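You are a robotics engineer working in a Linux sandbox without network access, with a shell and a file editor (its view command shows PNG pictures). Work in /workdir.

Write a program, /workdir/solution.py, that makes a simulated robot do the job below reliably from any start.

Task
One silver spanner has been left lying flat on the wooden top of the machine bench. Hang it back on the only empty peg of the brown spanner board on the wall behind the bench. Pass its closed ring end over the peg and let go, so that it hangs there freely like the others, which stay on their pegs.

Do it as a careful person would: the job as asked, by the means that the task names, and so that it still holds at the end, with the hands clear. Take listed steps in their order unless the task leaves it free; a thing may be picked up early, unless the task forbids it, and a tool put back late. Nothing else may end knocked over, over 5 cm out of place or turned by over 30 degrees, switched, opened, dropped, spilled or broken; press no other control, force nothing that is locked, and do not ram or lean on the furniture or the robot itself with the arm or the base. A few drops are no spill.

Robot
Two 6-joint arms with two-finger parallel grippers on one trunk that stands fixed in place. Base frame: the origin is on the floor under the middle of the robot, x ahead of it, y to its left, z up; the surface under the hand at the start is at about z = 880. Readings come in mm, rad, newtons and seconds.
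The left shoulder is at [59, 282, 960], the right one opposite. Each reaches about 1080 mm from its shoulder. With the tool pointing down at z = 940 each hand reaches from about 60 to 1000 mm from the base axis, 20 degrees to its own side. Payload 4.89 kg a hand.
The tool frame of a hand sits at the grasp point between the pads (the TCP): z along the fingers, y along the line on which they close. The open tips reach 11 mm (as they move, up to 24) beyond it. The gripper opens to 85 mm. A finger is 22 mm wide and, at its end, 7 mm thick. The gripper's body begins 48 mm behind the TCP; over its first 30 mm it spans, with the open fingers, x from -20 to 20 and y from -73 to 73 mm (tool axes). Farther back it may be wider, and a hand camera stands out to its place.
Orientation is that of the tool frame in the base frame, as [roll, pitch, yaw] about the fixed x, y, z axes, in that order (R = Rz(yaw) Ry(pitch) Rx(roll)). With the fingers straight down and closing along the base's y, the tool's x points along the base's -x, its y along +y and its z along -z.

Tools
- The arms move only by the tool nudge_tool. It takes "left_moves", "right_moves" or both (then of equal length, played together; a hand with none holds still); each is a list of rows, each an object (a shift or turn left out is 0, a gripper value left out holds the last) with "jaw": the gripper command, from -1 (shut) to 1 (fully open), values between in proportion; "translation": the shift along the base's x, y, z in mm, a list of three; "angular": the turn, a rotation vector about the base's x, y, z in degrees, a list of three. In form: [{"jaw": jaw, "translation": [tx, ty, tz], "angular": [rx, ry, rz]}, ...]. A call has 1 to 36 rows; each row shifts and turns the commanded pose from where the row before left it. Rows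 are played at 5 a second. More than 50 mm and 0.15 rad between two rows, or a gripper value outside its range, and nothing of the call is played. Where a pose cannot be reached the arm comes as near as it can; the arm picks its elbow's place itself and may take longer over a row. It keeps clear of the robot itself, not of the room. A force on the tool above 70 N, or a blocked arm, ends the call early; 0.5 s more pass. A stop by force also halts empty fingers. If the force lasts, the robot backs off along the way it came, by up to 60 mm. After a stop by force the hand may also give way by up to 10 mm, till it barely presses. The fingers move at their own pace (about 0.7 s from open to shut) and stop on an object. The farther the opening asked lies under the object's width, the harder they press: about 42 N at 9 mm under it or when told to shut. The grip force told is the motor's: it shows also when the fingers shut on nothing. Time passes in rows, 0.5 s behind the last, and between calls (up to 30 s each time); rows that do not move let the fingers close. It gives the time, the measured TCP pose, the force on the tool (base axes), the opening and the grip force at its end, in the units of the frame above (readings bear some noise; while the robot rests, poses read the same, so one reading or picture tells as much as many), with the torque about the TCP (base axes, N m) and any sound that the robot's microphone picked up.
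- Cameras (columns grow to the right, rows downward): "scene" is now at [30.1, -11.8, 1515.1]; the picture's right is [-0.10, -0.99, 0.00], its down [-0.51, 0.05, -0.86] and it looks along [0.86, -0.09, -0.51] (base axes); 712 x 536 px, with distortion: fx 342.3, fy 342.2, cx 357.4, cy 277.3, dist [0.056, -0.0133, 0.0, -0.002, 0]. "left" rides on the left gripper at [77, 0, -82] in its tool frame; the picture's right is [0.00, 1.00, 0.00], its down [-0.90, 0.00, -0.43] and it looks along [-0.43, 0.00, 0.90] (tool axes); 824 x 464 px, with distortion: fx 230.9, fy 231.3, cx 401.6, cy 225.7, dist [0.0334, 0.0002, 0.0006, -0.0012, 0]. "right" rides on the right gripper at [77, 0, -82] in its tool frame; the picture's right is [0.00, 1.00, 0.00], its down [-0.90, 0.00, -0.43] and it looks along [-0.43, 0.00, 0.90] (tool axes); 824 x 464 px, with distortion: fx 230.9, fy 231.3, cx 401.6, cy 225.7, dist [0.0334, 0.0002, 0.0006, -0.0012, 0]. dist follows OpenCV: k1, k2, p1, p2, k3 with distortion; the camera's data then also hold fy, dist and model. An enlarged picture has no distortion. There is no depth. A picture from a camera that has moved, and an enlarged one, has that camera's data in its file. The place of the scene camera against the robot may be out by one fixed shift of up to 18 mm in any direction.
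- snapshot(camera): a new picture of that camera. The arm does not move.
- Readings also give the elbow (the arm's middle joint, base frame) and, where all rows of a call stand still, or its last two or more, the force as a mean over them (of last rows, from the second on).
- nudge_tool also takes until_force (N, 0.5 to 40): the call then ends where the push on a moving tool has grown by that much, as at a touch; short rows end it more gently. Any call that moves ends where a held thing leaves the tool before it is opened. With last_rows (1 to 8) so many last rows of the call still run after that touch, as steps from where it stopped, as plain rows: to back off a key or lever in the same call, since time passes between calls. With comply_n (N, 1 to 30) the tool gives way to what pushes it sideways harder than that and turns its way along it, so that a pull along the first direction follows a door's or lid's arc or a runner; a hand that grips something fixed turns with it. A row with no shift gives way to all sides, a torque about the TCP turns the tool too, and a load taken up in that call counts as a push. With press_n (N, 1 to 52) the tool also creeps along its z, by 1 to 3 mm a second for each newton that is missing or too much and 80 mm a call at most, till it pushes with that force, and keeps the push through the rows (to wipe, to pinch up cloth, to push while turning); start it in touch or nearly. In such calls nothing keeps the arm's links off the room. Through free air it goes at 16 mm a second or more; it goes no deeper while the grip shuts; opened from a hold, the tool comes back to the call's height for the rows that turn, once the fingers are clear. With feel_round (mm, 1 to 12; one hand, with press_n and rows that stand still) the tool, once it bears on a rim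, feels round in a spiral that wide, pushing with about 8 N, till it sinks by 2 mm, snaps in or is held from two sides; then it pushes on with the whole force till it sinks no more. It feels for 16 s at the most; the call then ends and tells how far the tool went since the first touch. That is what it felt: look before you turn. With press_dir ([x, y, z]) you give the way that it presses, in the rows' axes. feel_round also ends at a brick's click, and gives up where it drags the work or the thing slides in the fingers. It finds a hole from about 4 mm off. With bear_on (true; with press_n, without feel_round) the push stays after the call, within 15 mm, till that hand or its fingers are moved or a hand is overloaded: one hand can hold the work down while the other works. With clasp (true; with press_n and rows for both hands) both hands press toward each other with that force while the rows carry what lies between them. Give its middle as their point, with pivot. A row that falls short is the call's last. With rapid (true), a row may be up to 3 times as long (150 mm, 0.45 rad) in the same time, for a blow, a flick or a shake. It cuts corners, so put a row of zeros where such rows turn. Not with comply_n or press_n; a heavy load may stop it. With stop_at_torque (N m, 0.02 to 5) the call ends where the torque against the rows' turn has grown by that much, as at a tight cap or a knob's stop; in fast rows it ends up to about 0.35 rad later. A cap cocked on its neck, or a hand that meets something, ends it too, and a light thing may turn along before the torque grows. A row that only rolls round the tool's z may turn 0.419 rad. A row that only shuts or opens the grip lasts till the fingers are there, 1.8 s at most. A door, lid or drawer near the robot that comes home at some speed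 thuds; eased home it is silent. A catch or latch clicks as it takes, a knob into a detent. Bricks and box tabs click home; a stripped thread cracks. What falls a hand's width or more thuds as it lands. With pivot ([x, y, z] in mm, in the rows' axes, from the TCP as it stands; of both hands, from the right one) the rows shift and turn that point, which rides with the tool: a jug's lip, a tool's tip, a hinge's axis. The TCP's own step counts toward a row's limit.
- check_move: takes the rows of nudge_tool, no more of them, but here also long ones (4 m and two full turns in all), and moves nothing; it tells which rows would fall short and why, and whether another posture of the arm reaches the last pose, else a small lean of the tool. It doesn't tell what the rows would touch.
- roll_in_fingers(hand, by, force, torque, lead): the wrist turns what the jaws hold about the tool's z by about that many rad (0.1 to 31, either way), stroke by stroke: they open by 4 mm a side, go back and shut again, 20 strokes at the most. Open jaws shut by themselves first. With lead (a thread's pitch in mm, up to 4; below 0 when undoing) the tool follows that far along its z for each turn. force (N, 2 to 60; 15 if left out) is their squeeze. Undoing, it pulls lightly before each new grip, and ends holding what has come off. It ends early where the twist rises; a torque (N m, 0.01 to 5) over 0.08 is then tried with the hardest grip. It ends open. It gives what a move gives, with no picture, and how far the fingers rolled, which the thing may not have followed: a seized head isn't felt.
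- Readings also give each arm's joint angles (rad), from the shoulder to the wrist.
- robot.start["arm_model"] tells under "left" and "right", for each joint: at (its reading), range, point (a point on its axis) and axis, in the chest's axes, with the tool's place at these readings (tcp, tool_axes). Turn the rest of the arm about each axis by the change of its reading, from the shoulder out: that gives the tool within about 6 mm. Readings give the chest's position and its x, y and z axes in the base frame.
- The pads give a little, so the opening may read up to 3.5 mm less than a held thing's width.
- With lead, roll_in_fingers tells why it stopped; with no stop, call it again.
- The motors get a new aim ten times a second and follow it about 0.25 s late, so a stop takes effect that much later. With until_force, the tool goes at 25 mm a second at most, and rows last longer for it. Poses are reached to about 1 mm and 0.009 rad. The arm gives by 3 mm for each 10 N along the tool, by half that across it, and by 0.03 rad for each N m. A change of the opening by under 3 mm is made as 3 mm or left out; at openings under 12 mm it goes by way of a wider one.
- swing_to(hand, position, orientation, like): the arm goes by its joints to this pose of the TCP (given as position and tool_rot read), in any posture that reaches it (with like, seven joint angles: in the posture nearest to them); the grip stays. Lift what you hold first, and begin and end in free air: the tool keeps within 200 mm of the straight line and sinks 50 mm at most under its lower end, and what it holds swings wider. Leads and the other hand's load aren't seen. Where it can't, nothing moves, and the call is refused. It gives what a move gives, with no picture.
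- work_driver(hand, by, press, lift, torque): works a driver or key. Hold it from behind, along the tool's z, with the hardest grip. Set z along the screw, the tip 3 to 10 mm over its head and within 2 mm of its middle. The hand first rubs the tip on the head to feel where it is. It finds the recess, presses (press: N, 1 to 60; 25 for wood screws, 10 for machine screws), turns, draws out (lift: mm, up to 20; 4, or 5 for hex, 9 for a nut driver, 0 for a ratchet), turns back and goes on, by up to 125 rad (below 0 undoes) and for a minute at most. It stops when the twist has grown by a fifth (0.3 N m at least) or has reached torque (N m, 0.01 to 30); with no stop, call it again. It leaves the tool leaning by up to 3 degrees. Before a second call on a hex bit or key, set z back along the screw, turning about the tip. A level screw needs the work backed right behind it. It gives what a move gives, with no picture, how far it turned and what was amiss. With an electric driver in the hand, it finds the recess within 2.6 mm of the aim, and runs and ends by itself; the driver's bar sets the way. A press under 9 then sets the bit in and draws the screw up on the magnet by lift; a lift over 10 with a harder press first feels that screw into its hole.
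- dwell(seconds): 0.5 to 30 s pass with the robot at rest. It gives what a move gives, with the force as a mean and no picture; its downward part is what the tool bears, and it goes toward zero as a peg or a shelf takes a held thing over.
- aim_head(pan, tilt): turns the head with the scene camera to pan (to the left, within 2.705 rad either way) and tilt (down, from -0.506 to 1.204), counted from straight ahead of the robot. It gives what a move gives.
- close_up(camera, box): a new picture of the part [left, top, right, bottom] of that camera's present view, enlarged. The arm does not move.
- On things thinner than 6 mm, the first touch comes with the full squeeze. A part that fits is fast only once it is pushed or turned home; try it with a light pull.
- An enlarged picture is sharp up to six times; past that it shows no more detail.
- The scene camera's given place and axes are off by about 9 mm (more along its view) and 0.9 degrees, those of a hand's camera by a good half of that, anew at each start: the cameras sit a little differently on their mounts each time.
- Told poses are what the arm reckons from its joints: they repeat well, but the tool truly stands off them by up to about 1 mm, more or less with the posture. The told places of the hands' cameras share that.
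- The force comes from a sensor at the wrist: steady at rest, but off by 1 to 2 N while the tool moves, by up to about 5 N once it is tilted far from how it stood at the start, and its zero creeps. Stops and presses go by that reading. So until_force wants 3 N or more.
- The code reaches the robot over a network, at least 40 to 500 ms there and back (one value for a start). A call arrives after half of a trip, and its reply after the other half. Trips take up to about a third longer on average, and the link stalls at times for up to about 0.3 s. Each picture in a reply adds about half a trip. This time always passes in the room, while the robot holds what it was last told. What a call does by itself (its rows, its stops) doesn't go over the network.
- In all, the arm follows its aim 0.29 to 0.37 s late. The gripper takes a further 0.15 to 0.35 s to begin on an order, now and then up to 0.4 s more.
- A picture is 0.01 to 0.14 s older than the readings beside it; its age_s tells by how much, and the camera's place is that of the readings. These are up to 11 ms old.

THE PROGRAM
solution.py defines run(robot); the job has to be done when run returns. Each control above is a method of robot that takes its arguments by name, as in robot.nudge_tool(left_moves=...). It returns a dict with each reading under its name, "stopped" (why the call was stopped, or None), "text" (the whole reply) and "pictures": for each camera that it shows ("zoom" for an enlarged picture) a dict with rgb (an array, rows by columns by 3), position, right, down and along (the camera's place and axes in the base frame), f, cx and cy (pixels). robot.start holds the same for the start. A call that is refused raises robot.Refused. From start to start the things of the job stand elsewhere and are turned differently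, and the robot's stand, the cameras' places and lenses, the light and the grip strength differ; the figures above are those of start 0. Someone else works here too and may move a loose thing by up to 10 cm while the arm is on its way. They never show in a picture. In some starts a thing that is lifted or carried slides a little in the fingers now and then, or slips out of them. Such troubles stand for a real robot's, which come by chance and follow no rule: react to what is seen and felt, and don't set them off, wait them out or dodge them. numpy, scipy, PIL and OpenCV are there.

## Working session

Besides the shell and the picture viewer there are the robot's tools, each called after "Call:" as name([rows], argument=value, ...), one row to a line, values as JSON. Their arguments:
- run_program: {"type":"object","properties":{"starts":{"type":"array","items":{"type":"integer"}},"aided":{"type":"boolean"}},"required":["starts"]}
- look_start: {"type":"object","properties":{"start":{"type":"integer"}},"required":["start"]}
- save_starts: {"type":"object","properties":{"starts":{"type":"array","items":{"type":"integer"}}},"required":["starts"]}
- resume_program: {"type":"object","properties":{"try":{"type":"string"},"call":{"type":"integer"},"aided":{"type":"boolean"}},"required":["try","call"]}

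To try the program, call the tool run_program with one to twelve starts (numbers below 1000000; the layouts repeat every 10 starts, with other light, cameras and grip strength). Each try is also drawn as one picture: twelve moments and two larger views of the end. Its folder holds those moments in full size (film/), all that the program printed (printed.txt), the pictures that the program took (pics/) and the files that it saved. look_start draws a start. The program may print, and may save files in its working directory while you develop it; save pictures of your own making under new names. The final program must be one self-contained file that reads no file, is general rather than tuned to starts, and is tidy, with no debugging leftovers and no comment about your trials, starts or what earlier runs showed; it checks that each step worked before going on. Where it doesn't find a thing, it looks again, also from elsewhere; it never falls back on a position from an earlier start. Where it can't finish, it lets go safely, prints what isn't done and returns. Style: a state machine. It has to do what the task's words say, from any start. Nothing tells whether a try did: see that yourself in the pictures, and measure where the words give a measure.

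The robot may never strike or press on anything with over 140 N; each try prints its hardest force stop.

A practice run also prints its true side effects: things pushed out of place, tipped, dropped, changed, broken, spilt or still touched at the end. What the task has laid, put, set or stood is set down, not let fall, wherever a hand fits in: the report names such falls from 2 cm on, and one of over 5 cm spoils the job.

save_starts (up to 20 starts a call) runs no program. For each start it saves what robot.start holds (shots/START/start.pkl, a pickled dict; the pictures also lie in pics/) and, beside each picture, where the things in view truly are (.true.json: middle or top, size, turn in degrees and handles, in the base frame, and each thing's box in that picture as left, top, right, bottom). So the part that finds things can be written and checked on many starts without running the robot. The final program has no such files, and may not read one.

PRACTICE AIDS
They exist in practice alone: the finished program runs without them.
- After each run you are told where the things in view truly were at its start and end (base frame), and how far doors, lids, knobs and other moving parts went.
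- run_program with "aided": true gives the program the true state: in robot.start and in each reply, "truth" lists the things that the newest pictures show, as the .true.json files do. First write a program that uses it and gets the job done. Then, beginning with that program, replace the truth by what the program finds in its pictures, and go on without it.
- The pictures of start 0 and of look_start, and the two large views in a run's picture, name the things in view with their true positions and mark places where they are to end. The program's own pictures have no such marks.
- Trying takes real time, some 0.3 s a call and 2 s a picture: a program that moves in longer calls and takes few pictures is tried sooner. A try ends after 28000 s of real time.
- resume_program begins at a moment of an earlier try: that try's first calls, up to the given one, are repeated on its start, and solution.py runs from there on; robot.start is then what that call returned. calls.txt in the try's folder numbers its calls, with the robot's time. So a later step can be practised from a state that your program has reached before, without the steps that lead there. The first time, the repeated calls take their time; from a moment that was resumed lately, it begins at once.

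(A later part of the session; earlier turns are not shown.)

View /workdir/runs/002_start5/pics/000_scene.png

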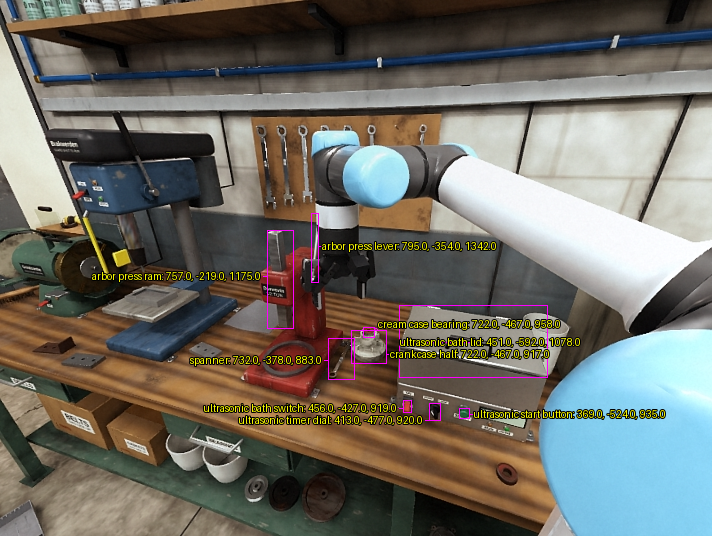

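View /workdir/runs/002_start5/pics/000_right.png

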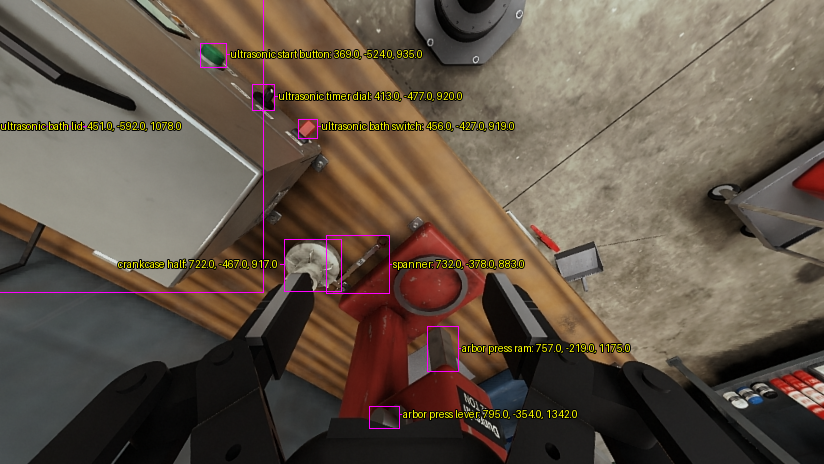

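```bash
cd /workdir; cat > solution.py <<'EOF'
import numpy as np, pickle
def proj(p,X):
    d=np.array(X,float)-p['position']
    return p['cx']+p['f']*d@p['right']/(d@p['along']), p['cy']+p['f']*d@p['down']/(d@p['along'])
def run(robot):
    s=robot.start
    T={t['name']:t for t in s['truth']} if isinstance(s['truth'],list) else s['truth']
    print(type(s['truth']), list(T))
    peg=T['seventh spanner peg']['top']; sp=T['spanner']['centre']
    out=[]
    def zoom(cam,p,X,w):
        u,v=proj(p,X); H,W=p['rgb'].shape[:2]; h=w*H/W
        l=min(max(u-w/2,0),W-w); t=min(max(v-h/2,0),H-h)
        r=robot.close_up(camera=cam,box=[int(l),int(t),int(l+w),int(t+h)])
        z=r['pictures']['zoom']; print(r['text'][:300],{k:(v if k!='rgb' else v.shape) for k,v in z.items()})
        out.append(z); return z
    p=s['pictures']['scene']
    zoom('scene',p,np.array(peg)-[0,0,60],120)
    zoom('scene',p,np.array(peg)+[0,200,-100],360)
    r=robot.aim_head(pan=-0.1,tilt=0.95); print(r['text']); print(list(r['pictures']))
    p=r['pictures']['scene']
    zoom('scene',p,sp,160)
    r=robot.nudge_tool(right_moves=[{'translation':[-30,23,0]}]*10); print(r['text']); print(list(r['pictures']))
    r=robot.nudge_tool(right_moves=[{'translation':[10,0,-20]}]*8); print(r['text'])
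    p=r['pictures']['right']
    zoom('right',p,sp,410)
    r=robot.check_move(right_moves=[{'translation':[200,-100,300],'angular':[0,-90,0]}]); print(r['text'])
    pickle.dump(out,open('z.pkl','wb'))
EOF
```

```text
(no output)
```

Call:
run_program(starts=[1], aided=true)

```text
start 1: the program crashed; ended at 2 s after 3 calls; force stops 0; side effects: none; picture: runs/003_start1/film.png
truly, at the start (base frame, mm): spanner middle [391.0, -50.0, 883.0], turned 90.0 degrees; seventh spanner peg top [963.0, -115.0, 1547.0], turned -90.0 degrees; ultrasonic bath lid middle [538.0, -400.0, 1078.0], turned to -0.0 degrees (shut 0.0, open 100.0); arbor press ram middle [490.0, 80.0, 1175.0], slid to 0.0 (shut 0.0, open 78.0); drill quill middle [510.0, 580.0, 1253.0], slid to -0.0 (shut 0.0, open 70.0); drill guard middle [445.0, 580.0, 1215.0], turned to 0.0 degrees (shut 0.0, open 110.0); arbor press lever middle [612.0, 12.0, 1342.0], turned to 0.0 degrees (shut 0.0, open 124.0); ultrasonic bath switch middle [424.0, -280.0, 919.0], turned to -25.0 degrees (shut -25.0, open 25.0); cream case bearing middle [447.0, -120.0, 958.0], slid to 0.0 (shut 0.0, open 10.0); drill feed lever middle [529.0, 495.0, 1475.0], turned to -0.0 degrees (shut 0.0, open 100.0); ultrasonic timer dial middle [429.0, -345.0, 920.0], turned to 0.0 degrees (shut 0.0, open 60.0); ultrasonic start button middle [432.0, -410.0, 935.0], slid to -0.0 (shut 0.0, open 5.0); drilled mounting plate middle [480.0, 380.0, 886.0], turned 78.0 degrees; crankcase half middle [447.0, -120.0, 917.0], turned 90.0 degrees; shop rag middle [728.0, 342.0, 881.0], its own corners [[827.0, 238.0, 881.0], [833.0, 436.0, 881.0], [634.0, 442.0, 881.0], [628.0, 245.0, 881.0]], 100% lying open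; greasy bearing middle [350.0, -500.0, 885.0], turned 90.0 degrees
truly, at the end (base frame, mm): spanner middle [391.0, -50.0, 883.0], turned 90.0 degrees; seventh spanner peg top [963.0, -115.0, 1547.0], turned -90.0 degrees; ultrasonic bath lid middle [538.0, -400.0, 1078.0], turned to -0.0 degrees (shut 0.0, open 100.0); arbor press ram middle [490.0, 80.0, 1175.0], slid to 0.0 (shut 0.0, open 78.0); drill quill middle [510.0, 580.0, 1253.0], slid to -0.0 (shut 0.0, open 70.0); drill guard middle [445.0, 580.0, 1215.0], turned to 0.0 degrees (shut 0.0, open 110.0); arbor press lever middle [612.0, 12.0, 1342.0], turned to 0.0 degrees (shut 0.0, open 124.0); ultrasonic bath switch middle [424.0, -280.0, 919.0], turned to -25.0 degrees (shut -25.0, open 25.0); cream case bearing middle [447.0, -120.0, 958.0], slid to 0.0 (shut 0.0, open 10.0); ultrasonic timer dial middle [429.0, -345.0, 920.0], turned to 0.0 degrees (shut 0.0, open 60.0); ultrasonic start button middle [432.0, -410.0, 935.0], slid to -0.0 (shut 0.0, open 5.0); drilled mounting plate middle [480.0, 380.0, 886.0], turned 78.0 degrees; crankcase half middle [447.0, -120.0, 917.0], turned 90.0 degrees; shop rag middle [728.0, 342.0, 881.0], its own corners [[827.0, 238.0, 881.0], [833.0, 436.0, 881.0], [634.0, 442.0, 881.0], [628.0, 245.0, 881.0]], 100% lying open; greasy bearing middle [350.0, -500.0, 885.0], turned 90.0 degrees
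truly, parts that move: ultrasonic bath lid turns from 0 (shut) to 100 (open) degrees: -0 at the start, -0 to -0 on the way, -0 at the end; arbor press ram slides from 0 (shut) to 78 (open) mm: 0 at the start, 0 to 0 on the way, 0 at the end; drill quill slides from 0 (shut) to 70 (open) mm: -0 at the start, -0 to -0 on the way, -0 at the end; drill guard turns from 0 (shut) to 110 (open) degrees: 0 at the start, 0 to 0 on the way, 0 at the end; arbor press lever turns from 0 (shut) to 124 (open) degrees: 0 at the start, 0 to 0 on the way, 0 at the end; ultrasonic bath switch turns from -25 (shut) to 25 (open) degrees: -25 at the start, -25 to -25 on the way, -25 at the end; cream case bearing slides from 0 (shut) to 10 (open) mm: 0 at the start, 0 to 0 on the way, 0 at the end; drill feed lever turns from 0 (shut) to 100 (open) degrees: -0 at the start, -0 to -0 on the way, -0 at the end
<class 'list'> ['spanner', 'seventh spanner peg', 'ultrasonic bath lid', 'arbor press ram', 'drill quill', 'drill guard', 'arbor press lever', 'ultrasonic bath switch', 'cream case bearing', 'drill feed lever', 'ultrasonic timer dial', 'ultrasonic start button', 'drilled mounting plate', 'crankcase half', 'shop rag', 'greasy bearing']
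5.98 times; it has an f, cx and cy of its own {'position': array([  32.3,   -6. , 1520.5]), 'right': array([-0.0505, -0.9987,  0.    ]), 'down': array([-0.4679,  0.0237, -0.8834]), 'along': array([ 0.8823, -0.0446, -0.4685]), 'f': 1753.2, 'cx': 233.5, 'cy': 1110.0, 'age_s': 0.07, 'rgb': (539, 712, 3)}
2.02 times; it has an f, cx and cy of its own {'position': array([  32.3,   -6. , 1520.5]), 'right': array([-0.0505, -0.9987,  0.    ]), 'down': array([-0.4679,  0.0237, -0.8834]), 'along': array([ 0.8823, -0.0446, -0.4685]), 'f': 593.1, 'cx': 447.7, 'cy': 517.7, 'age_s': 0.086, 'rgb': (539, 712, 3)}
clock: 1.7
left_position: [512.8, 281.8, 1229.4]
left_tool_rot: [3.142, 0.0, 3.141]
left_contact_force: [0.0, 0.0, -0.2]
left_ft_torque: [0.0, 0.0, 0.01]
left_grip_width: 85.1
left_grip_force: 0.1
left_joint angles: [0.009, -0.066, 0.0, 1.412, 1.346, 1.571, 0.009]
left_elbow: [32.1, 413.0, 1383.9]
right_position: [512.9, -282.0, 1229.4]
right_tool_rot: [3.141, 0.0, 3.142]
right_contact_force: [0.1, 0.1, -0.4]
right_ft_torque: [-0.01, 0.01, 0.0]
right_grip_width: 85.1
right_grip_force: 0.0
right_joint angles: [0.009, -0.066, 0.0, 1.412, 1.346, 1.571, 0.009]
right_elbow: [32.0, -413.0, 1383.9]
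chest position: [0.1, 0.1, 960.0]
chest axes: [[1.0, 0.0, 0.0], [0.0, 1.0, 0.0], [0.0, 0.0, 1.0]]
head pan, tilt: [-0.098, 0.949]
[]
Traceback (most recent call last):
  File "solution.py", line 21, in run
    p=r['pictures']['scene']
      ~~~~~~~~~~~~~^^^^^^^^^
KeyError: 'scene'
```

```bash
cd /workdir; cat > solution.py <<'EOF'
import numpy as np, pickle
def proj(p,X):
    d=np.array(X,float)-p['position']
    return p['cx']+p['f']*d@p['right']/(d@p['along']), p['cy']+p['f']*d@p['down']/(d@p['along'])
def run(robot):
    s=robot.start
    T={t['name']:t for t in s['truth']}
    peg=T['seventh spanner peg']['top']; sp=T['spanner']['centre']
    def zoom(cam,p,X,w):
        u,v=proj(p,X); H,W=p['rgb'].shape[:2]; h=w*H/W
        l=min(max(u-w/2,0),W-w); t=min(max(v-h/2,0),H-h)
        r=robot.close_up(camera=cam,box=[int(l),int(t),int(l+w),int(t+h)])
        return r['pictures']['zoom']
    def snap(c): return robot.snapshot(camera=c)['pictures'][c]
    p=s['pictures']['scene']
    zoom('scene',p,np.array(peg)-[0,0,60],120)
    zoom('scene',p,np.array(peg)+[0,200,-100],360)
    r=robot.aim_head(pan=-0.1,tilt=0.95)
    p=snap('scene')
    zoom('scene',p,sp,160)
    r=robot.nudge_tool(right_moves=[{'translation':[-25,20,0]}]*10); print(list(r['pictures']), r['clock'])
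    r=robot.nudge_tool(right_moves=[{'translation':[10,0,-25]}]*8); print(r['right_position'], r['clock'])
    p=snap('right')
    zoom('right',p,sp,410)
    r=robot.check_move(right_moves=[{'translation':[200,-100,300],'angular':[0,-90,0]},{'translation':[400,0,100]}]); print(r)
    r=robot.nudge_tool(right_moves=[{'translation':[0,-10,25]}]*14)
    r=robot.nudge_tool(right_moves=[{'translation':[20,0,5],'angular':[0,-7.5,0]}]*12); print(r['right_position'],r['right_joint angles'])
    robot.aim_head(pan=-0.2,tilt=0.3); snap('scene')
    r=robot.nudge_tool(right_moves=[{'translation':[23,-4,0]}]*10); print(r['right_position'],r['right_joint angles'])
    snap('scene')
    p=snap('right')
    zoom('right',p,peg,200)
EOF
```

```text
(no output)
```

Call:
run_program(starts=[1], aided=true)

```text
start 1: the program ran to its end; ended at 19 s after 18 calls; force stops 0; side effects: none; picture: runs/004_start1/film.png
truly, at the start (base frame, mm): spanner middle [391.0, -50.0, 883.0], turned 90.0 degrees; seventh spanner peg top [963.0, -115.0, 1547.0], turned -90.0 degrees; ultrasonic bath lid middle [538.0, -400.0, 1078.0], turned to -0.0 degrees (shut 0.0, open 100.0); arbor press ram middle [490.0, 80.0, 1175.0], slid to 0.0 (shut 0.0, open 78.0); drill quill middle [510.0, 580.0, 1253.0], slid to -0.0 (shut 0.0, open 70.0); drill guard middle [445.0, 580.0, 1215.0], turned to 0.0 degrees (shut 0.0, open 110.0); arbor press lever middle [612.0, 12.0, 1342.0], turned to 0.0 degrees (shut 0.0, open 124.0); ultrasonic bath switch middle [424.0, -280.0, 919.0], turned to -25.0 degrees (shut -25.0, open 25.0); cream case bearing middle [447.0, -120.0, 958.0], slid to 0.0 (shut 0.0, open 10.0); drill feed lever middle [529.0, 495.0, 1475.0], turned to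 -0.0 degrees (shut 0.0, open 100.0); ultrasonic timer dial middle [429.0, -345.0, 920.0], turned to 0.0 degrees (shut 0.0, open 60.0); ultrasonic start button middle [432.0, -410.0, 935.0], slid to -0.0 (shut 0.0, open 5.0); drilled mounting plate middle [480.0, 380.0, 886.0], turned 78.0 degrees; crankcase half middle [447.0, -120.0, 917.0], turned 90.0 degrees; shop rag middle [728.0, 342.0, 881.0], its own corners [[827.0, 238.0, 881.0], [833.0, 436.0, 881.0], [634.0, 442.0, 881.0], [628.0, 245.0, 881.0]], 100% lying open; greasy bearing middle [350.0, -500.0, 885.0], turned 90.0 degrees
truly, at the end (base frame, mm): spanner middle [391.0, -50.0, 883.0], turned 90.0 degrees; seventh spanner peg top [963.0, -115.0, 1547.0], turned -90.0 degrees; spanner middle [965.0, -200.0, 1464.0], turned -90.0 degrees; arbor press ram middle [490.0, 80.0, 1175.0], slid to 0.0 (shut 0.0, open 78.0); spanner middle [965.0, -30.0, 1445.0], turned -90.0 degrees; drill quill middle [510.0, 580.0, 1253.0], slid to -0.0 (shut 0.0, open 70.0); drill guard middle [445.0, 580.0, 1215.0], turned to 0.0 degrees (shut 0.0, open 110.0); arbor press lever middle [612.0, 12.0, 1342.0], turned to 0.0 degrees (shut 0.0, open 124.0); spanner middle [965.0, 55.0, 1436.0], turned -90.0 degrees; drilled mounting plate middle [480.0, 380.0, 886.0], turned 78.0 degrees; shop rag middle [728.0, 342.0, 881.0], its own corners [[827.0, 238.0, 881.0], [833.0, 436.0, 881.0], [634.0, 442.0, 881.0], [628.0, 245.0, 881.0]], 100% lying open; spanner middle [965.0, 140.0, 1427.0], turned -90.0 degrees
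truly, parts that move: ultrasonic bath lid turns from 0 (shut) to 100 (open) degrees: -0 at the start, -0 to -0 on the way, -0 at the end; arbor press ram slides from 0 (shut) to 78 (open) mm: 0 at the start, 0 to 0 on the way, 0 at the end; drill quill slides from 0 (shut) to 70 (open) mm: -0 at the start, -0 to -0 on the way, -0 at the end; drill guard turns from 0 (shut) to 110 (open) degrees: 0 at the start, 0 to 0 on the way, 0 at the end; arbor press lever turns from 0 (shut) to 124 (open) degrees: 0 at the start, 0 to 0 on the way, 0 at the end; ultrasonic bath switch turns from -25 (shut) to 25 (open) degrees: -25 at the start, -25 to -25 on the way, -25 at the end; cream case bearing slides from 0 (shut) to 10 (open) mm: 0 at the start, 0 to 0 on the way, 0 at the end; drill feed lever turns from 0 (shut) to 100 (open) degrees: -0 at the start, -0 to -0 on the way, -0 at the end
rbor press ram', 'centre': [490.0, 80.0, 1175.0], 'moves': 'slides', 'axis': [0.0, 0.0, -1.0], 'now': 0.0, 'shut_open': [0.0, 78.0]}, {'name': 'ultrasonic bath switch', 'centre': [424.0, -280.0, 919.0], 'handles': [[417.0, -280.0, 916.0]], 'moves': 'turns', 'axis': [0.0, 1.0, 0.0], 'pivot': [437.0, -280.0, 925.0], 'now': -25.0, 'shut_open': [-25.0, 25.0]}, {'name': 'ultrasonic timer dial', 'centre': [429.0, -345.0, 920.0], 'handles': [[423.0, -345.0, 920.0]], 'moves': 'turns', 'axis': [1.0, 0.0, 0.0], 'pivot': [440.0, -345.0, 920.0], 'now': 0.0, 'shut_open': [0.0, 60.0]}, {'name': 'drill quill', 'centre': [510.0, 580.0, 1253.0], 'moves': 'slides', 'axis': [0.0, 0.0, -1.0], 'now': -0.0, 'shut_open': [0.0, 70.0]}, {'name': 'drill guard', 'centre': [445.0, 580.0, 1215.0], 'handles': [[422.0, 530.0, 1210.0]], 'moves': 'turns', 'axis': [0.0, 0.0, -1.0], 'pivot': [447.0, 638.0, 1180.0], 'now':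 0.0, 'shut_open': [0.0, 110.0]}, {'name': 'arbor press lever', 'centre': [612.0, 12.0, 1342.0], 'handles': [[644.0, 12.0, 1412.0]], 'moves': 'turns', 'axis': [0.0, -1.0, 0.0], 'pivot': [535.0, 12.0, 1170.0], 'now': 0.0, 'shut_open': [0.0, 124.0]}, {'name': 'ultrasonic start button', 'centre': [432.0, -410.0, 935.0], 'handles': [[424.0, -410.0, 935.0]], 'moves': 'slides', 'axis': [1.0, 0.0, 0.0], 'now': -0.0, 'shut_open': [0.0, 5.0]}, {'name': 'drilled mounting plate', 'centre': [480.0, 380.0, 886.0], 'size': [100.0, 46.0, 12.0], 'yaw': 78.0, 'tilt': 0, 'foot_top_z': [880.0, 892.0]}, {'name': 'ultrasonic bath lid', 'centre': [538.0, -400.0, 1078.0], 'handles': [[452.0, -400.0, 1121.0]], 'moves': 'turns', 'axis': [0.0, 1.0, 0.0], 'pivot': [643.0, -400.0, 1082.0], 'now': -0.0, 'shut_open': [0.0, 100.0]}, {'name': 'shop rag', 'centre': [728.0, 342.0, 881.0], 'corners': [[628.0, 245.0, 881.0], [827.0, 238.0, 881.0], [833.0, 436.0, 881.0], [634.0, 442.0, 881.0]], 'top_z': 881.0, 'own_corners': [[827.0, 238.0, 881.0], [833.0, 436.0, 881.0], [634.0, 442.0, 881.0], [628.0, 245.0, 881.0]], 'lies_open': 1.0}, {'name': 'bearings drawer', 'centre': [500.0, 200.0, 748.0], 'handles': [[270.0, 200.0, 786.0]], 'moves': 'slides', 'axis': [-1.0, 0.0, 0.0], 'now': 0.0, 'shut_open': [0.0, 336.0]}, {'name': 'greasy bearing', 'centre': [350.0, -500.0, 885.0], 'size': [39.0, 39.0, 10.0], 'yaw': 90.0, 'tilt': 0, 'foot_top_z': [880.0, 890.0]}], 'pictures': {}}
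[582.4, -221.7, 1439.1] [0.213, -0.176, 0.0, 1.847, 3.238, 1.78, 0.002]
[812.8, -262.4, 1439.4] [0.045, 0.3, 0.0, 1.337, 3.206, 1.613, 0.0]
```

```bash
cd /workdir; ls runs/004_start1 runs/004_start1/pics runs/004_start1/film; head -c 1200 runs/004_start1/printed.txt; cat runs/004_start1/calls.txt | cut -c1-150
```

```text
runs/004_start1:
calls.txt
film
film.png
pics
printed.txt
solution.py

runs/004_start1/film:
00_0s.png
01_2s.png
02_2s.png
03_7s.png
04_7s.png
05_14s.png
06_14s.png
07_16s.png
08_16s.png
09_19s.png
10_19s.png
11_19s.png

runs/004_start1/pics:
000_left.json
000_left.png
000_right.json
000_right.png
000_scene.json
000_scene.png
001_zoom.json
001_zoom.png
002_zoom.json
002_zoom.png
004_scene.json
004_scene.png
005_zoom.json
005_zoom.png
009_right.json
009_right.png
010_zoom.json
010_zoom.png
016_scene.json
016_scene.png
018_scene.json
018_scene.png
019_right.json
019_right.png
020_zoom.json
020_zoom.png
[] 4.8
[342.8, -82.1, 1029.0] 7.2
{'stopped': None, 'text': 'every row is in reach', 'every row is in reach': '', 'truth': [{'name': 'spanner', 'centre': [391.0, -50.0, 883.0], 'size': [28.0, 192.0, 7.0], 'yaw': 90.0, 'tilt': 0, 'foot_top_z': [879.0, 887.0]}, {'name': 'cream case bearing', 'centre': [447.0, -120.0, 958.0], 'moves': 'slides', 'axis': [0.0, 0.0, -1.0], 'now': 0.0, 'shut_open': [0.0, 10.0]}, {'name': 'crankcase half', 'centre': [447.0, -120.0, 917.0], 'size': [110.0, 110.0, 74.0], 'yaw': 90.0, 'tilt': 0, 'foot_top_z': [880.0, 954.0]}, {'name': 'arbor press ram', 'centre': [490.0, 80.0, 1175.0], 'moves': 'slides', 'axis': [0.0, 0.0, -1.0], 'now': 0.0, 'shut_open': [0.0, 78.0]}, {'name': 'ultrasonic bath switch', 'centre': [424.0, -280.0, 919.0], 'handles': [[417.0, -280.0, 916.0]], 'moves': 'turns', 'axis': [0.0, 1.0, 0.0], 'pivot': [437.0,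 -280.0, 925.0], 'now': -25.0, 'shut_open': [-25.0, 25.0]}, {'name': 'ultrasonic timer dial', 'centre': [429.0, -345.0, 920.0], 'handles': [[423.0, -345.0, 920.0]], 'moves': 'turns', 'axis': [1.0, 0.0, 0.0], 'pivot': [440.0, -345.0, 920.0], 'now': 0.0, 'shut_open': [0.0, 60.0]}, {'name': 'drill quill', 'centre': [510.0, 580.0, 1253.01 0.1 s close_up
2 0.2 s close_up
3 1.7 s aim_head
4 1.8 s snapshot
5 2.0 s close_up
6 4.8 s nudge_tool
7 7.2 s nudge_tool
8 7.3 s snapshot
9 7.4 s close_up
10 7.6 s check_move
11 11.2 s nudge_tool
12 14.3 s nudge_tool
13 15.9 s aim_head
14 16.0 s snapshot
15 18.9 s nudge_tool
16 19.0 s snapshot
17 19.2 s snapshot
18 19.3 s close_up
```

View /workdir/runs/004_start1/film.png

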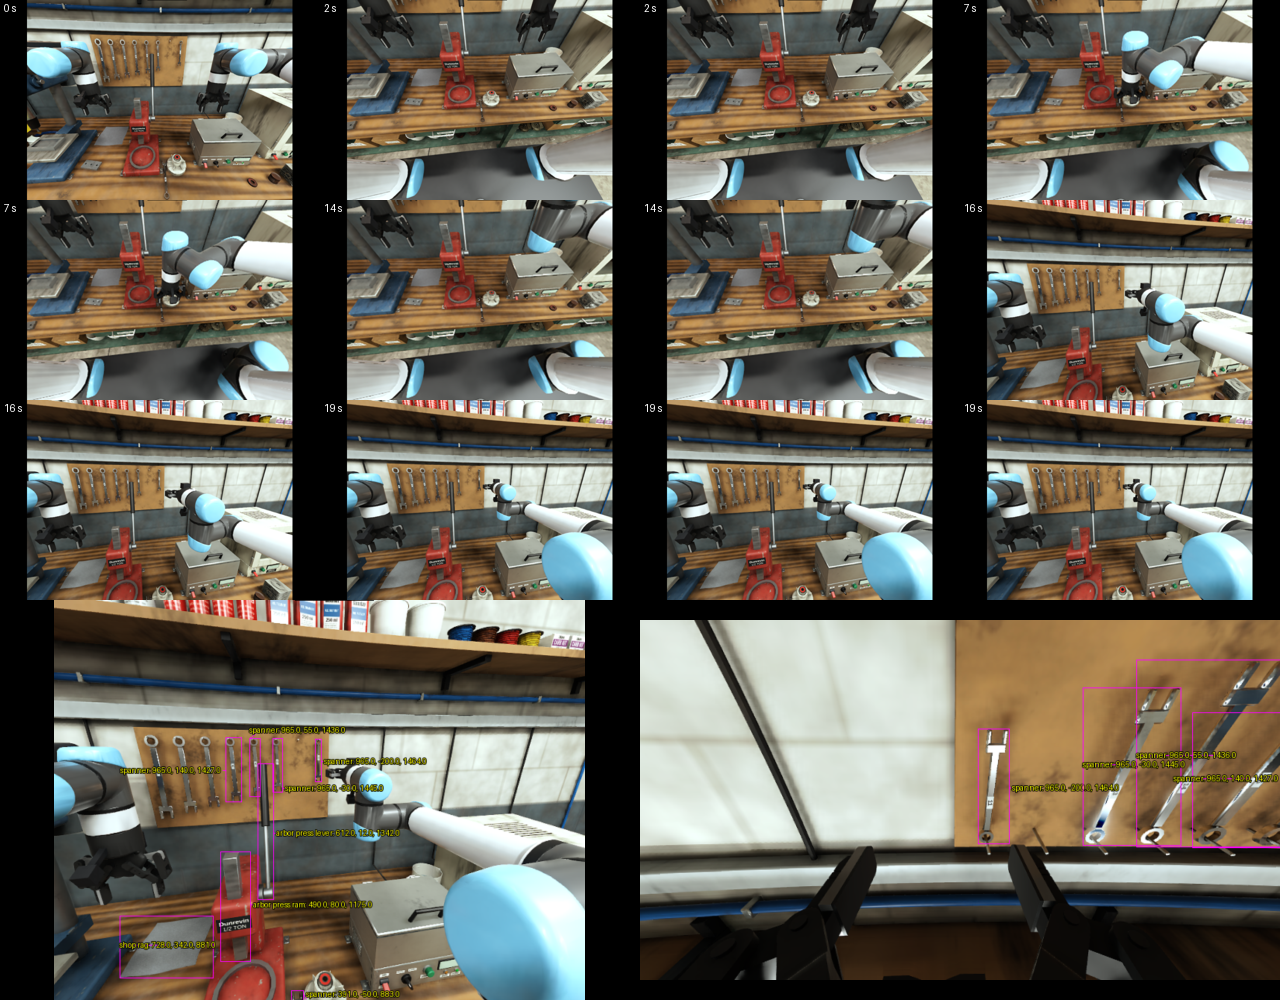

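```bash
cd /workdir/runs/004_start1/pics; python3 -c "
import cv2,numpy as np
a=[cv2.imread(f) for f in ['001_zoom.png','005_zoom.png','010_zoom.png','020_zoom.png']]
print([x.shape for x in a])
top=np.hstack([a[0][:536],a[1][:536]]); bot=np.hstack([a[2][:460],a[3][:460]])
top=np.pad(top,((0,0),(0,bot.shape[1]-top.shape[1]),(0,0)))
cv2.imwrite('/workdir/tmp/a.png',np.vstack([top,bot]))"
```

```text
[(539, 712, 3), (539, 712, 3), (460, 824, 3), (460, 824, 3)]
```

View /workdir/tmp/a.png

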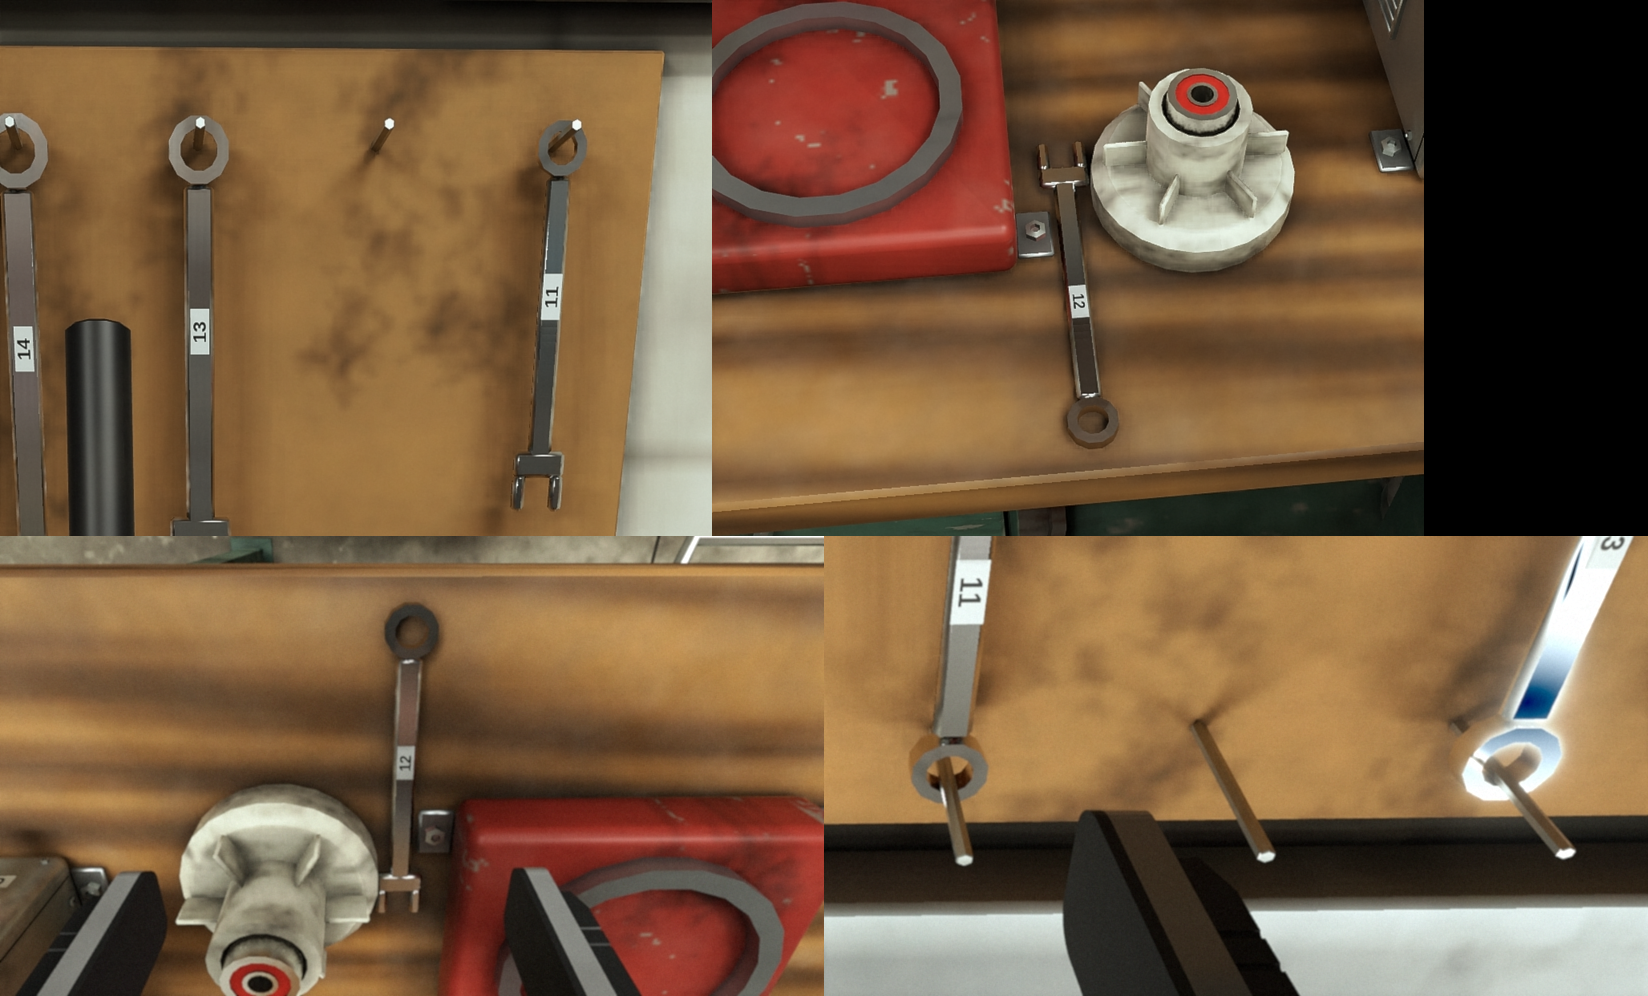

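View /workdir/runs/004_start1/pics/009_right.png

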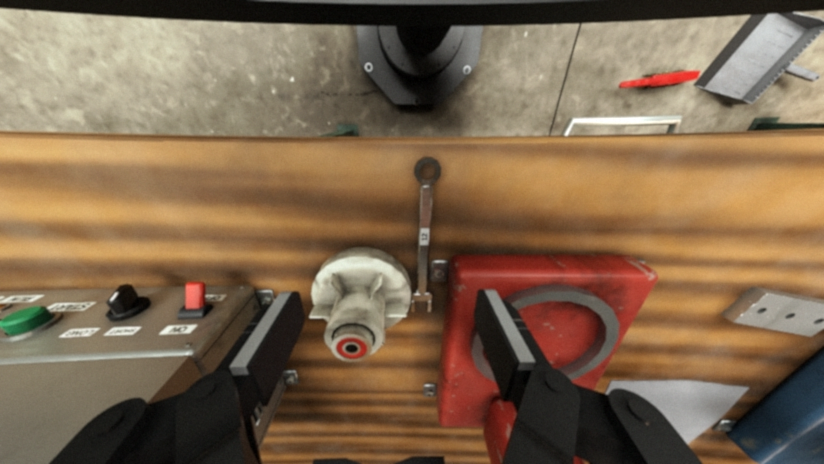

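```bash
cd /workdir; cat > util.py <<'EOF'
import numpy as np, cv2, json
def load(path):
    path=path[:-4] if path.endswith('.png') else path
    p=json.load(open(path+'.json'))
    for k in ('position','right','down','along'): p[k]=np.array(p[k],float)
    p['rgb']=cv2.imread(path+'.png')[:,:,::-1].copy()
    return p
def project(p,X):
    d=np.asarray(X,float)-p['position']; z=d@p['along']
    x=d@p['right']/z; y=d@p['down']/z
    if p.get('dist') is not None:
        k1,k2,p1,p2,k3=p['dist']; r2=x*x+y*y; g=1+k1*r2+k2*r2*r2+k3*r2**3
        x,y=x*g+2*p1*x*y+p2*(r2+2*x*x), y*g+p1*(r2+2*y*y)+2*p2*x*y
    return np.stack([p['cx']+p['f']*x,p['cy']+p.get('fy',p['f'])*y],-1)
def ray(p,u,v):
    x=(u-p['cx'])/p['f']; y=(v-p['cy'])/p.get('fy',p['f'])
    if p.get('dist') is not None:
        x,y=cv2.undistortPoints(np.array([[[x,y]]],float),np.eye(3),np.array(p['dist'],float))[0,0]
    d=p['along']+x*p['right']+y*p['down']; return d/np.linalg.norm(d)
def tri(obs):
    A=np.zeros((3,3)); b=np.zeros(3)
    for p,u,v in obs:
        d=ray(p,u,v); M=np.eye(3)-np.outer(d,d); A+=M; b+=M@p['position']
    return np.linalg.solve(A,b)
def onplane(p,u,v,n,c):
    d=ray(p,u,v); n=np.array(n,float); return p['position']+d*(c-n@p['position'])/(n@d)
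def rectify(p,o,ex,ey,w,h,res):
    I,J=np.meshgrid(np.arange(w),np.arange(h))
    X=np.array(o,float)+I[...,None]*res*np.array(ex,float)+J[...,None]*res*np.array(ey,float)
    uv=project(p,X).astype(np.float32)
    return cv2.remap(p['rgb'],uv[...,0],uv[...,1],cv2.INTER_LINEAR)
def save(f,im): cv2.imwrite(f,np.ascontiguousarray(im[:,:,::-1]))
EOF
python3 -c "
from util import *
d='runs/004_start1/pics/'
p=load(d+'010_zoom'); q=load(d+'005_zoom')
ims=[]
for c in (p,q):
    im=rectify(c,[280,-10,886],[1,0,0],[0,-1,0],1320,480,1/6)
    for x in range(280,500,10):
        cv2.line(im,((x-280)*6,0),((x-280)*6,15),(0,255,0)); cv2.putText(im,str(x),((x-280)*6-12,28),0,.4,(0,255,0))
    for y in range(0,80,10):
        cv2.line(im,(0,y*6),(15,y*6),(0,255,0)); cv2.putText(im,str(-10-y),(18,y*6+4),0,.4,(0,255,0))
    ims.append(im)
save('tmp/a.png',np.vstack(ims))
a=load(d+'001_zoom'); b=load(d+'020_zoom')
print('tip',tri([(a,389,124),(b,1266-824,856-536)]),'root',tri([(a,374,150),(b,1197-824,721-536)]))
print('tip8',tri([(a,577,125),(b,964-824,860-536)]),'tip6',tri([(a,200,122),(b,1565-824,853-536)]))
print('tip on y',onplane(b,1266-824,856-536,[0,1,0],-115),onplane(b,1197-824,721-536,[0,1,0],-115))
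"
```

```text
tip [ 927.74413017 -123.81914578 1545.21722238] root [ 977.23771858 -123.6774815  1536.05057566]
tip8 [ 923.45984585 -207.37983121 1543.53377591] tip6 [ 931.00017128  -39.14462939 1546.81688778]
tip on y [ 944.11134243 -115.         1563.57068323] [ 998.01843819 -115.         1554.15319565]
```

View /workdir/tmp/a.png

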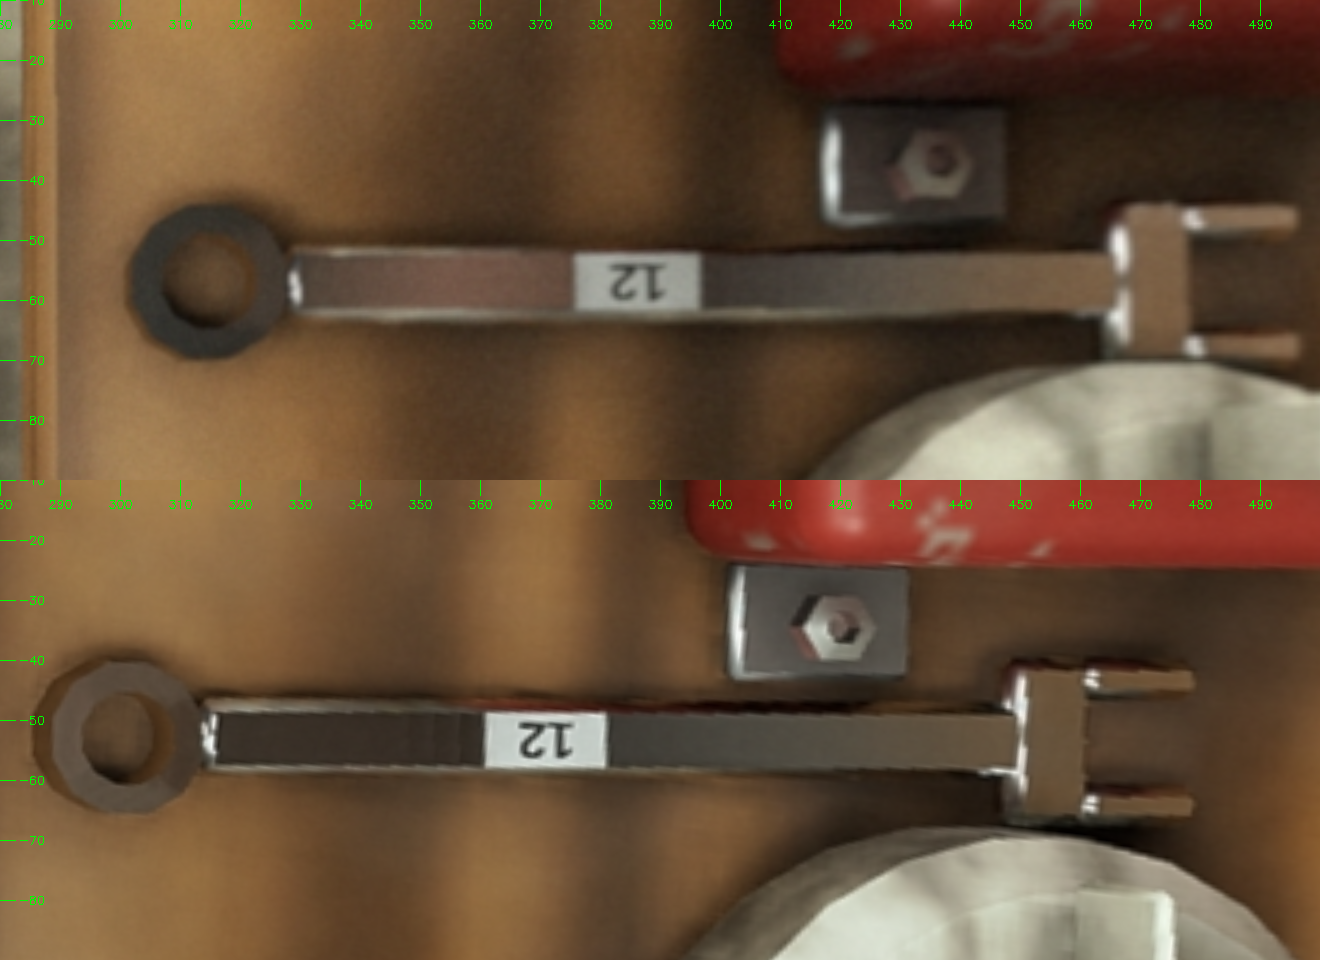

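```bash
cd /workdir; cat > kin.py <<'EOF'
import numpy as np, pickle
from scipy.spatial.transform import Rotation as Rot
class Arm:
    def __init__(s,start,side):
        m=start['arm_model'][side]; idx=[0,1,3,4,5,6]
        s.q0=np.array(m['at'])[idx]; s.lim=np.array(m['range'])[idx]
        c=np.array(start['chest position']); A=np.array(start['chest axes']).T
        s.P=np.array(m['point'])[idx]@A.T+c; s.A=np.array(m['axis'])[idx]@A.T; s.A/=np.linalg.norm(s.A,axis=1)[:,None]
        s.t0=A@np.array(m['tcp'])+c; s.R0=A@np.array(m['tool_axes']).T
    def fk(s,q):
        R=np.eye(3); t=np.zeros(3); P=[];A=[]
        for i in range(6):
            p=R@s.P[i]+t; a=R@s.A[i]; P.append(p);A.append(a)
            Ri=Rot.from_rotvec(a*(q[i]-s.q0[i])).as_matrix()
            R=Ri@R; t=Ri@(t-p)+p
        return R@s.t0+t,R@s.R0,np.array(P),np.array(A)
    def ik(s,p,R,q):
        q=np.array(q,float)
        for it in range(100):
            t,Rt,P,A=s.fk(q)
            e=np.r_[p-t,200*Rot.from_matrix(R@Rt.T).as_rotvec()]
            if np.linalg.norm(e)<0.05: break
            J=np.vstack([np.cross(A,t-P).T,200*A.T])
            dq=np.linalg.solve(J.T@J+np.eye(6)*30,J.T@e); dq*=min(1,0.3/np.abs(dq).max())
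            q=np.clip(q+dq,s.lim[:,0],s.lim[:,1])
        return q,np.linalg.norm(e)
EOF
python3 -c "
from kin import *
s=pickle.load(open('shots/1/start.pkl','rb')); a=Arm(s,'right')
np.set_printoptions(precision=2,suppress=True,linewidth=150)
print(a.fk([0.045, 0.3, 1.337, 3.206, 1.613, 0.0])[0],a.fk([0.213, -0.176, 1.847, 3.238, 1.78, 0.002])[0])
for name,peg,th in (('0',[963,-65,1544],0),('1',[963,-115,1544],0),('5',[953,-692,1544],-45)):
  for L in (70,80,90,100,110,125):
    out=[]
    for yaw,roll in ((0,-6),(0,6),(10,-6),(10,6),(10,12),(10,-12)):
        Rb=Rot.from_euler('z',th,degrees=True).as_matrix()
        R=Rb@Rot.from_euler('z',yaw,degrees=True).as_matrix()@Rot.from_euler('x',roll,degrees=True).as_matrix()@np.array([[0,0,1],[0,-1,0],[1,0,0.]]).T
        p=np.array(peg)-R@np.array([L,0,21])
        q,e=a.ik(p,R,[0.3,0.5,1,3,1.6,3*np.sign(roll)]); q2,e2=a.ik(p,R,[0.3,0.5,1,3,1.6,-3*np.sign(roll)])
        if e2<e:q,e=q2,e2
        out.append(f'y{yaw} r{roll}: el={q[2]:.2f} q6={q[5]:.2f} e={e:.0f}')
    print(name,L,' | '.join(out))
  print(q,a.fk(q)[2])
"
```

```text
[ 812.53 -262.08 1439.61] [ 582.67 -221.21 1438.28]
0 70 y0 r-6: el=0.03 q6=3.04 e=10 | y0 r6: el=0.17 q6=-3.04 e=187 | y10 r-6: el=0.20 q6=3.04 e=0 | y10 r6: el=0.08 q6=-3.04 e=0 | y10 r12: el=0.03 q6=-2.93 e=5 | y10 r-12: el=0.22 q6=2.93 e=0
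0 80 y0 r-6: el=0.33 q6=3.04 e=202 | y0 r6: el=0.03 q6=3.05 e=85 | y10 r-6: el=0.30 q6=3.04 e=0 | y10 r6: el=0.23 q6=-3.04 e=0 | y10 r12: el=0.16 q6=-2.93 e=0 | y10 r-12: el=0.32 q6=2.93 e=0
0 90 y0 r-6: el=0.09 q6=3.04 e=0 | y0 r6: el=0.03 q6=-3.04 e=10 | y10 r-6: el=0.38 q6=3.04 e=0 | y10 r6: el=0.31 q6=-3.04 e=0 | y10 r12: el=0.26 q6=-2.93 e=0 | y10 r-12: el=0.39 q6=2.93 e=0
0 100 y0 r-6: el=0.24 q6=3.04 e=0 | y0 r6: el=0.03 q6=3.05 e=39 | y10 r-6: el=0.44 q6=3.04 e=0 | y10 r6: el=0.38 q6=-3.04 e=0 | y10 r12: el=0.33 q6=-2.93 e=0 | y10 r-12: el=0.45 q6=2.93 e=0
0 110 y0 r-6: el=0.33 q6=3.04 e=0 | y0 r6: el=0.10 q6=-3.04 e=0 | y10 r-6: el=0.49 q6=3.04 e=0 | y10 r6: el=0.43 q6=-3.04 e=0 | y10 r12: el=0.39 q6=-2.93 e=0 | y10 r-12: el=0.51 q6=2.93 e=0
0 125 y0 r-6: el=0.43 q6=3.04 e=0 | y0 r6: el=0.26 q6=-3.04 e=0 | y10 r-6: el=0.56 q6=3.04 e=0 | y10 r6: el=0.50 q6=-3.04 e=0 | y10 r12: el=0.45 q6=-2.93 e=0 | y10 r-12: el=0.58 q6=2.93 e=0
[0.22 0.81 0.58 2.96 1.62 2.93] [[  60.1  -419.9   960.  ]
 [  29.75 -285.27  960.  ]
 [ 360.13 -345.11 1251.73]
 [ 736.37 -260.21 1321.62]
 [ 708.43 -136.32 1321.63]
 [ 806.98 -118.93 1421.67]]
1 70 y0 r-6: el=0.31 q6=3.04 e=0 | y0 r6: el=0.21 q6=-3.04 e=0 | y10 r-6: el=0.46 q6=3.04 e=0 | y10 r6: el=0.43 q6=-3.04 e=0 | y10 r12: el=0.40 q6=-2.93 e=0 | y10 r-12: el=0.46 q6=2.93 e=0
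1 80 y0 r-6: el=0.39 q6=3.04 e=0 | y0 r6: el=0.30 q6=-3.04 e=0 | y10 r-6: el=0.51 q6=3.04 e=0 | y10 r6: el=0.48 q6=-3.04 e=0 | y10 r12: el=0.46 q6=-2.93 e=0 | y10 r-12: el=0.52 q6=2.93 e=0
1 90 y0 r-6: el=0.45 q6=3.04 e=0 | y0 r6: el=0.36 q6=-3.04 e=0 | y10 r-6: el=0.56 q6=3.04 e=0 | y10 r6: el=0.53 q6=-3.04 e=0 | y10 r12: el=0.50 q6=-2.93 e=0 | y10 r-12: el=0.57 q6=2.93 e=0
1 100 y0 r-6: el=0.51 q6=3.04 e=0 | y0 r6: el=0.42 q6=-3.04 e=0 | y10 r-6: el=0.60 q6=3.04 e=0 | y10 r6: el=0.57 q6=-3.04 e=0 | y10 r12: el=0.55 q6=-2.93 e=0 | y10 r-12: el=0.61 q6=2.93 e=0
1 110 y0 r-6: el=0.55 q6=3.04 e=0 | y0 r6: el=0.47 q6=-3.04 e=0 | y10 r-6: el=0.64 q6=3.04 e=0 | y10 r6: el=0.61 q6=-3.04 e=0 | y10 r12: el=0.58 q6=-2.93 e=0 | y10 r-12: el=0.65 q6=2.93 e=0
1 125 y0 r-6: el=0.62 q6=3.04 e=0 | y0 r6: el=0.53 q6=-3.04 e=0 | y10 r-6: el=0.70 q6=3.04 e=0 | y10 r6: el=0.66 q6=-3.04 e=0 | y10 r12: el=0.63 q6=-2.93 e=0 | y10 r-12: el=0.71 q6=2.93 e=0
[0.15 0.74 0.71 3.02 1.55 2.93] [[  60.1  -419.9   960.  ]
 [  39.47 -283.44  960.  ]
 [ 342.79 -370.11 1273.57]
 [ 727.43 -311.89 1321.62]
 [ 708.44 -186.31 1321.64]
 [ 806.99 -168.93 1421.67]]
5 70 y0 r-6: el=0.28 q6=3.04 e=0 | y0 r6: el=0.05 q6=-3.04 e=0 | y10 r-6: el=0.52 q6=3.04 e=0 | y10 r6: el=0.47 q6=-3.04 e=0 | y10 r12: el=0.43 q6=-2.93 e=0 | y10 r-12: el=0.54 q6=2.93 e=0
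5 80 y0 r-6: el=0.37 q6=3.04 e=0 | y0 r6: el=0.21 q6=-3.04 e=0 | y10 r-6: el=0.57 q6=3.04 e=0 | y10 r6: el=0.52 q6=-3.04 e=0 | y10 r12: el=0.48 q6=-2.93 e=0 | y10 r-12: el=0.59 q6=2.93 e=0
5 90 y0 r-6: el=0.44 q6=3.04 e=0 | y0 r6: el=0.30 q6=-3.04 e=0 | y10 r-6: el=0.62 q6=3.04 e=0 | y10 r6: el=0.56 q6=-3.04 e=0 | y10 r12: el=0.52 q6=-2.93 e=0 | y10 r-12: el=0.64 q6=2.93 e=0
5 100 y0 r-6: el=0.49 q6=3.04 e=0 | y0 r6: el=0.36 q6=-3.04 e=0 | y10 r-6: el=0.66 q6=3.04 e=0 | y10 r6: el=0.60 q6=-3.04 e=0 | y10 r12: el=0.56 q6=-2.93 e=0 | y10 r-12: el=0.68 q6=2.93 e=0
5 110 y0 r-6: el=0.54 q6=3.04 e=0 | y0 r6: el=0.41 q6=-3.04 e=0 | y10 r-6: el=0.70 q6=3.04 e=0 | y10 r6: el=0.63 q6=-3.04 e=0 | y10 r12: el=0.59 q6=-2.93 e=0 | y10 r-12: el=0.72 q6=2.93 e=0
5 125 y0 r-6: el=0.61 q6=3.04 e=0 | y0 r6: el=0.48 q6=-3.04 e=0 | y10 r-6: el=0.75 q6=3.04 e=0 | y10 r6: el=0.68 q6=-3.04 e=0 | y10 r12: el=0.64 q6=-2.93 e=0 | y10 r-12: el=0.78 q6=2.93 e=0
[-0.41  0.7   0.78  3.05  1.77  2.93] [[  60.1  -419.9   960.  ]
 [ 115.24 -293.39  960.  ]
 [ 314.06 -522.99 1284.95]
 [ 671.84 -678.86 1321.63]
 [ 722.58 -562.43 1321.64]
 [ 804.56 -619.82 1421.68]]
```

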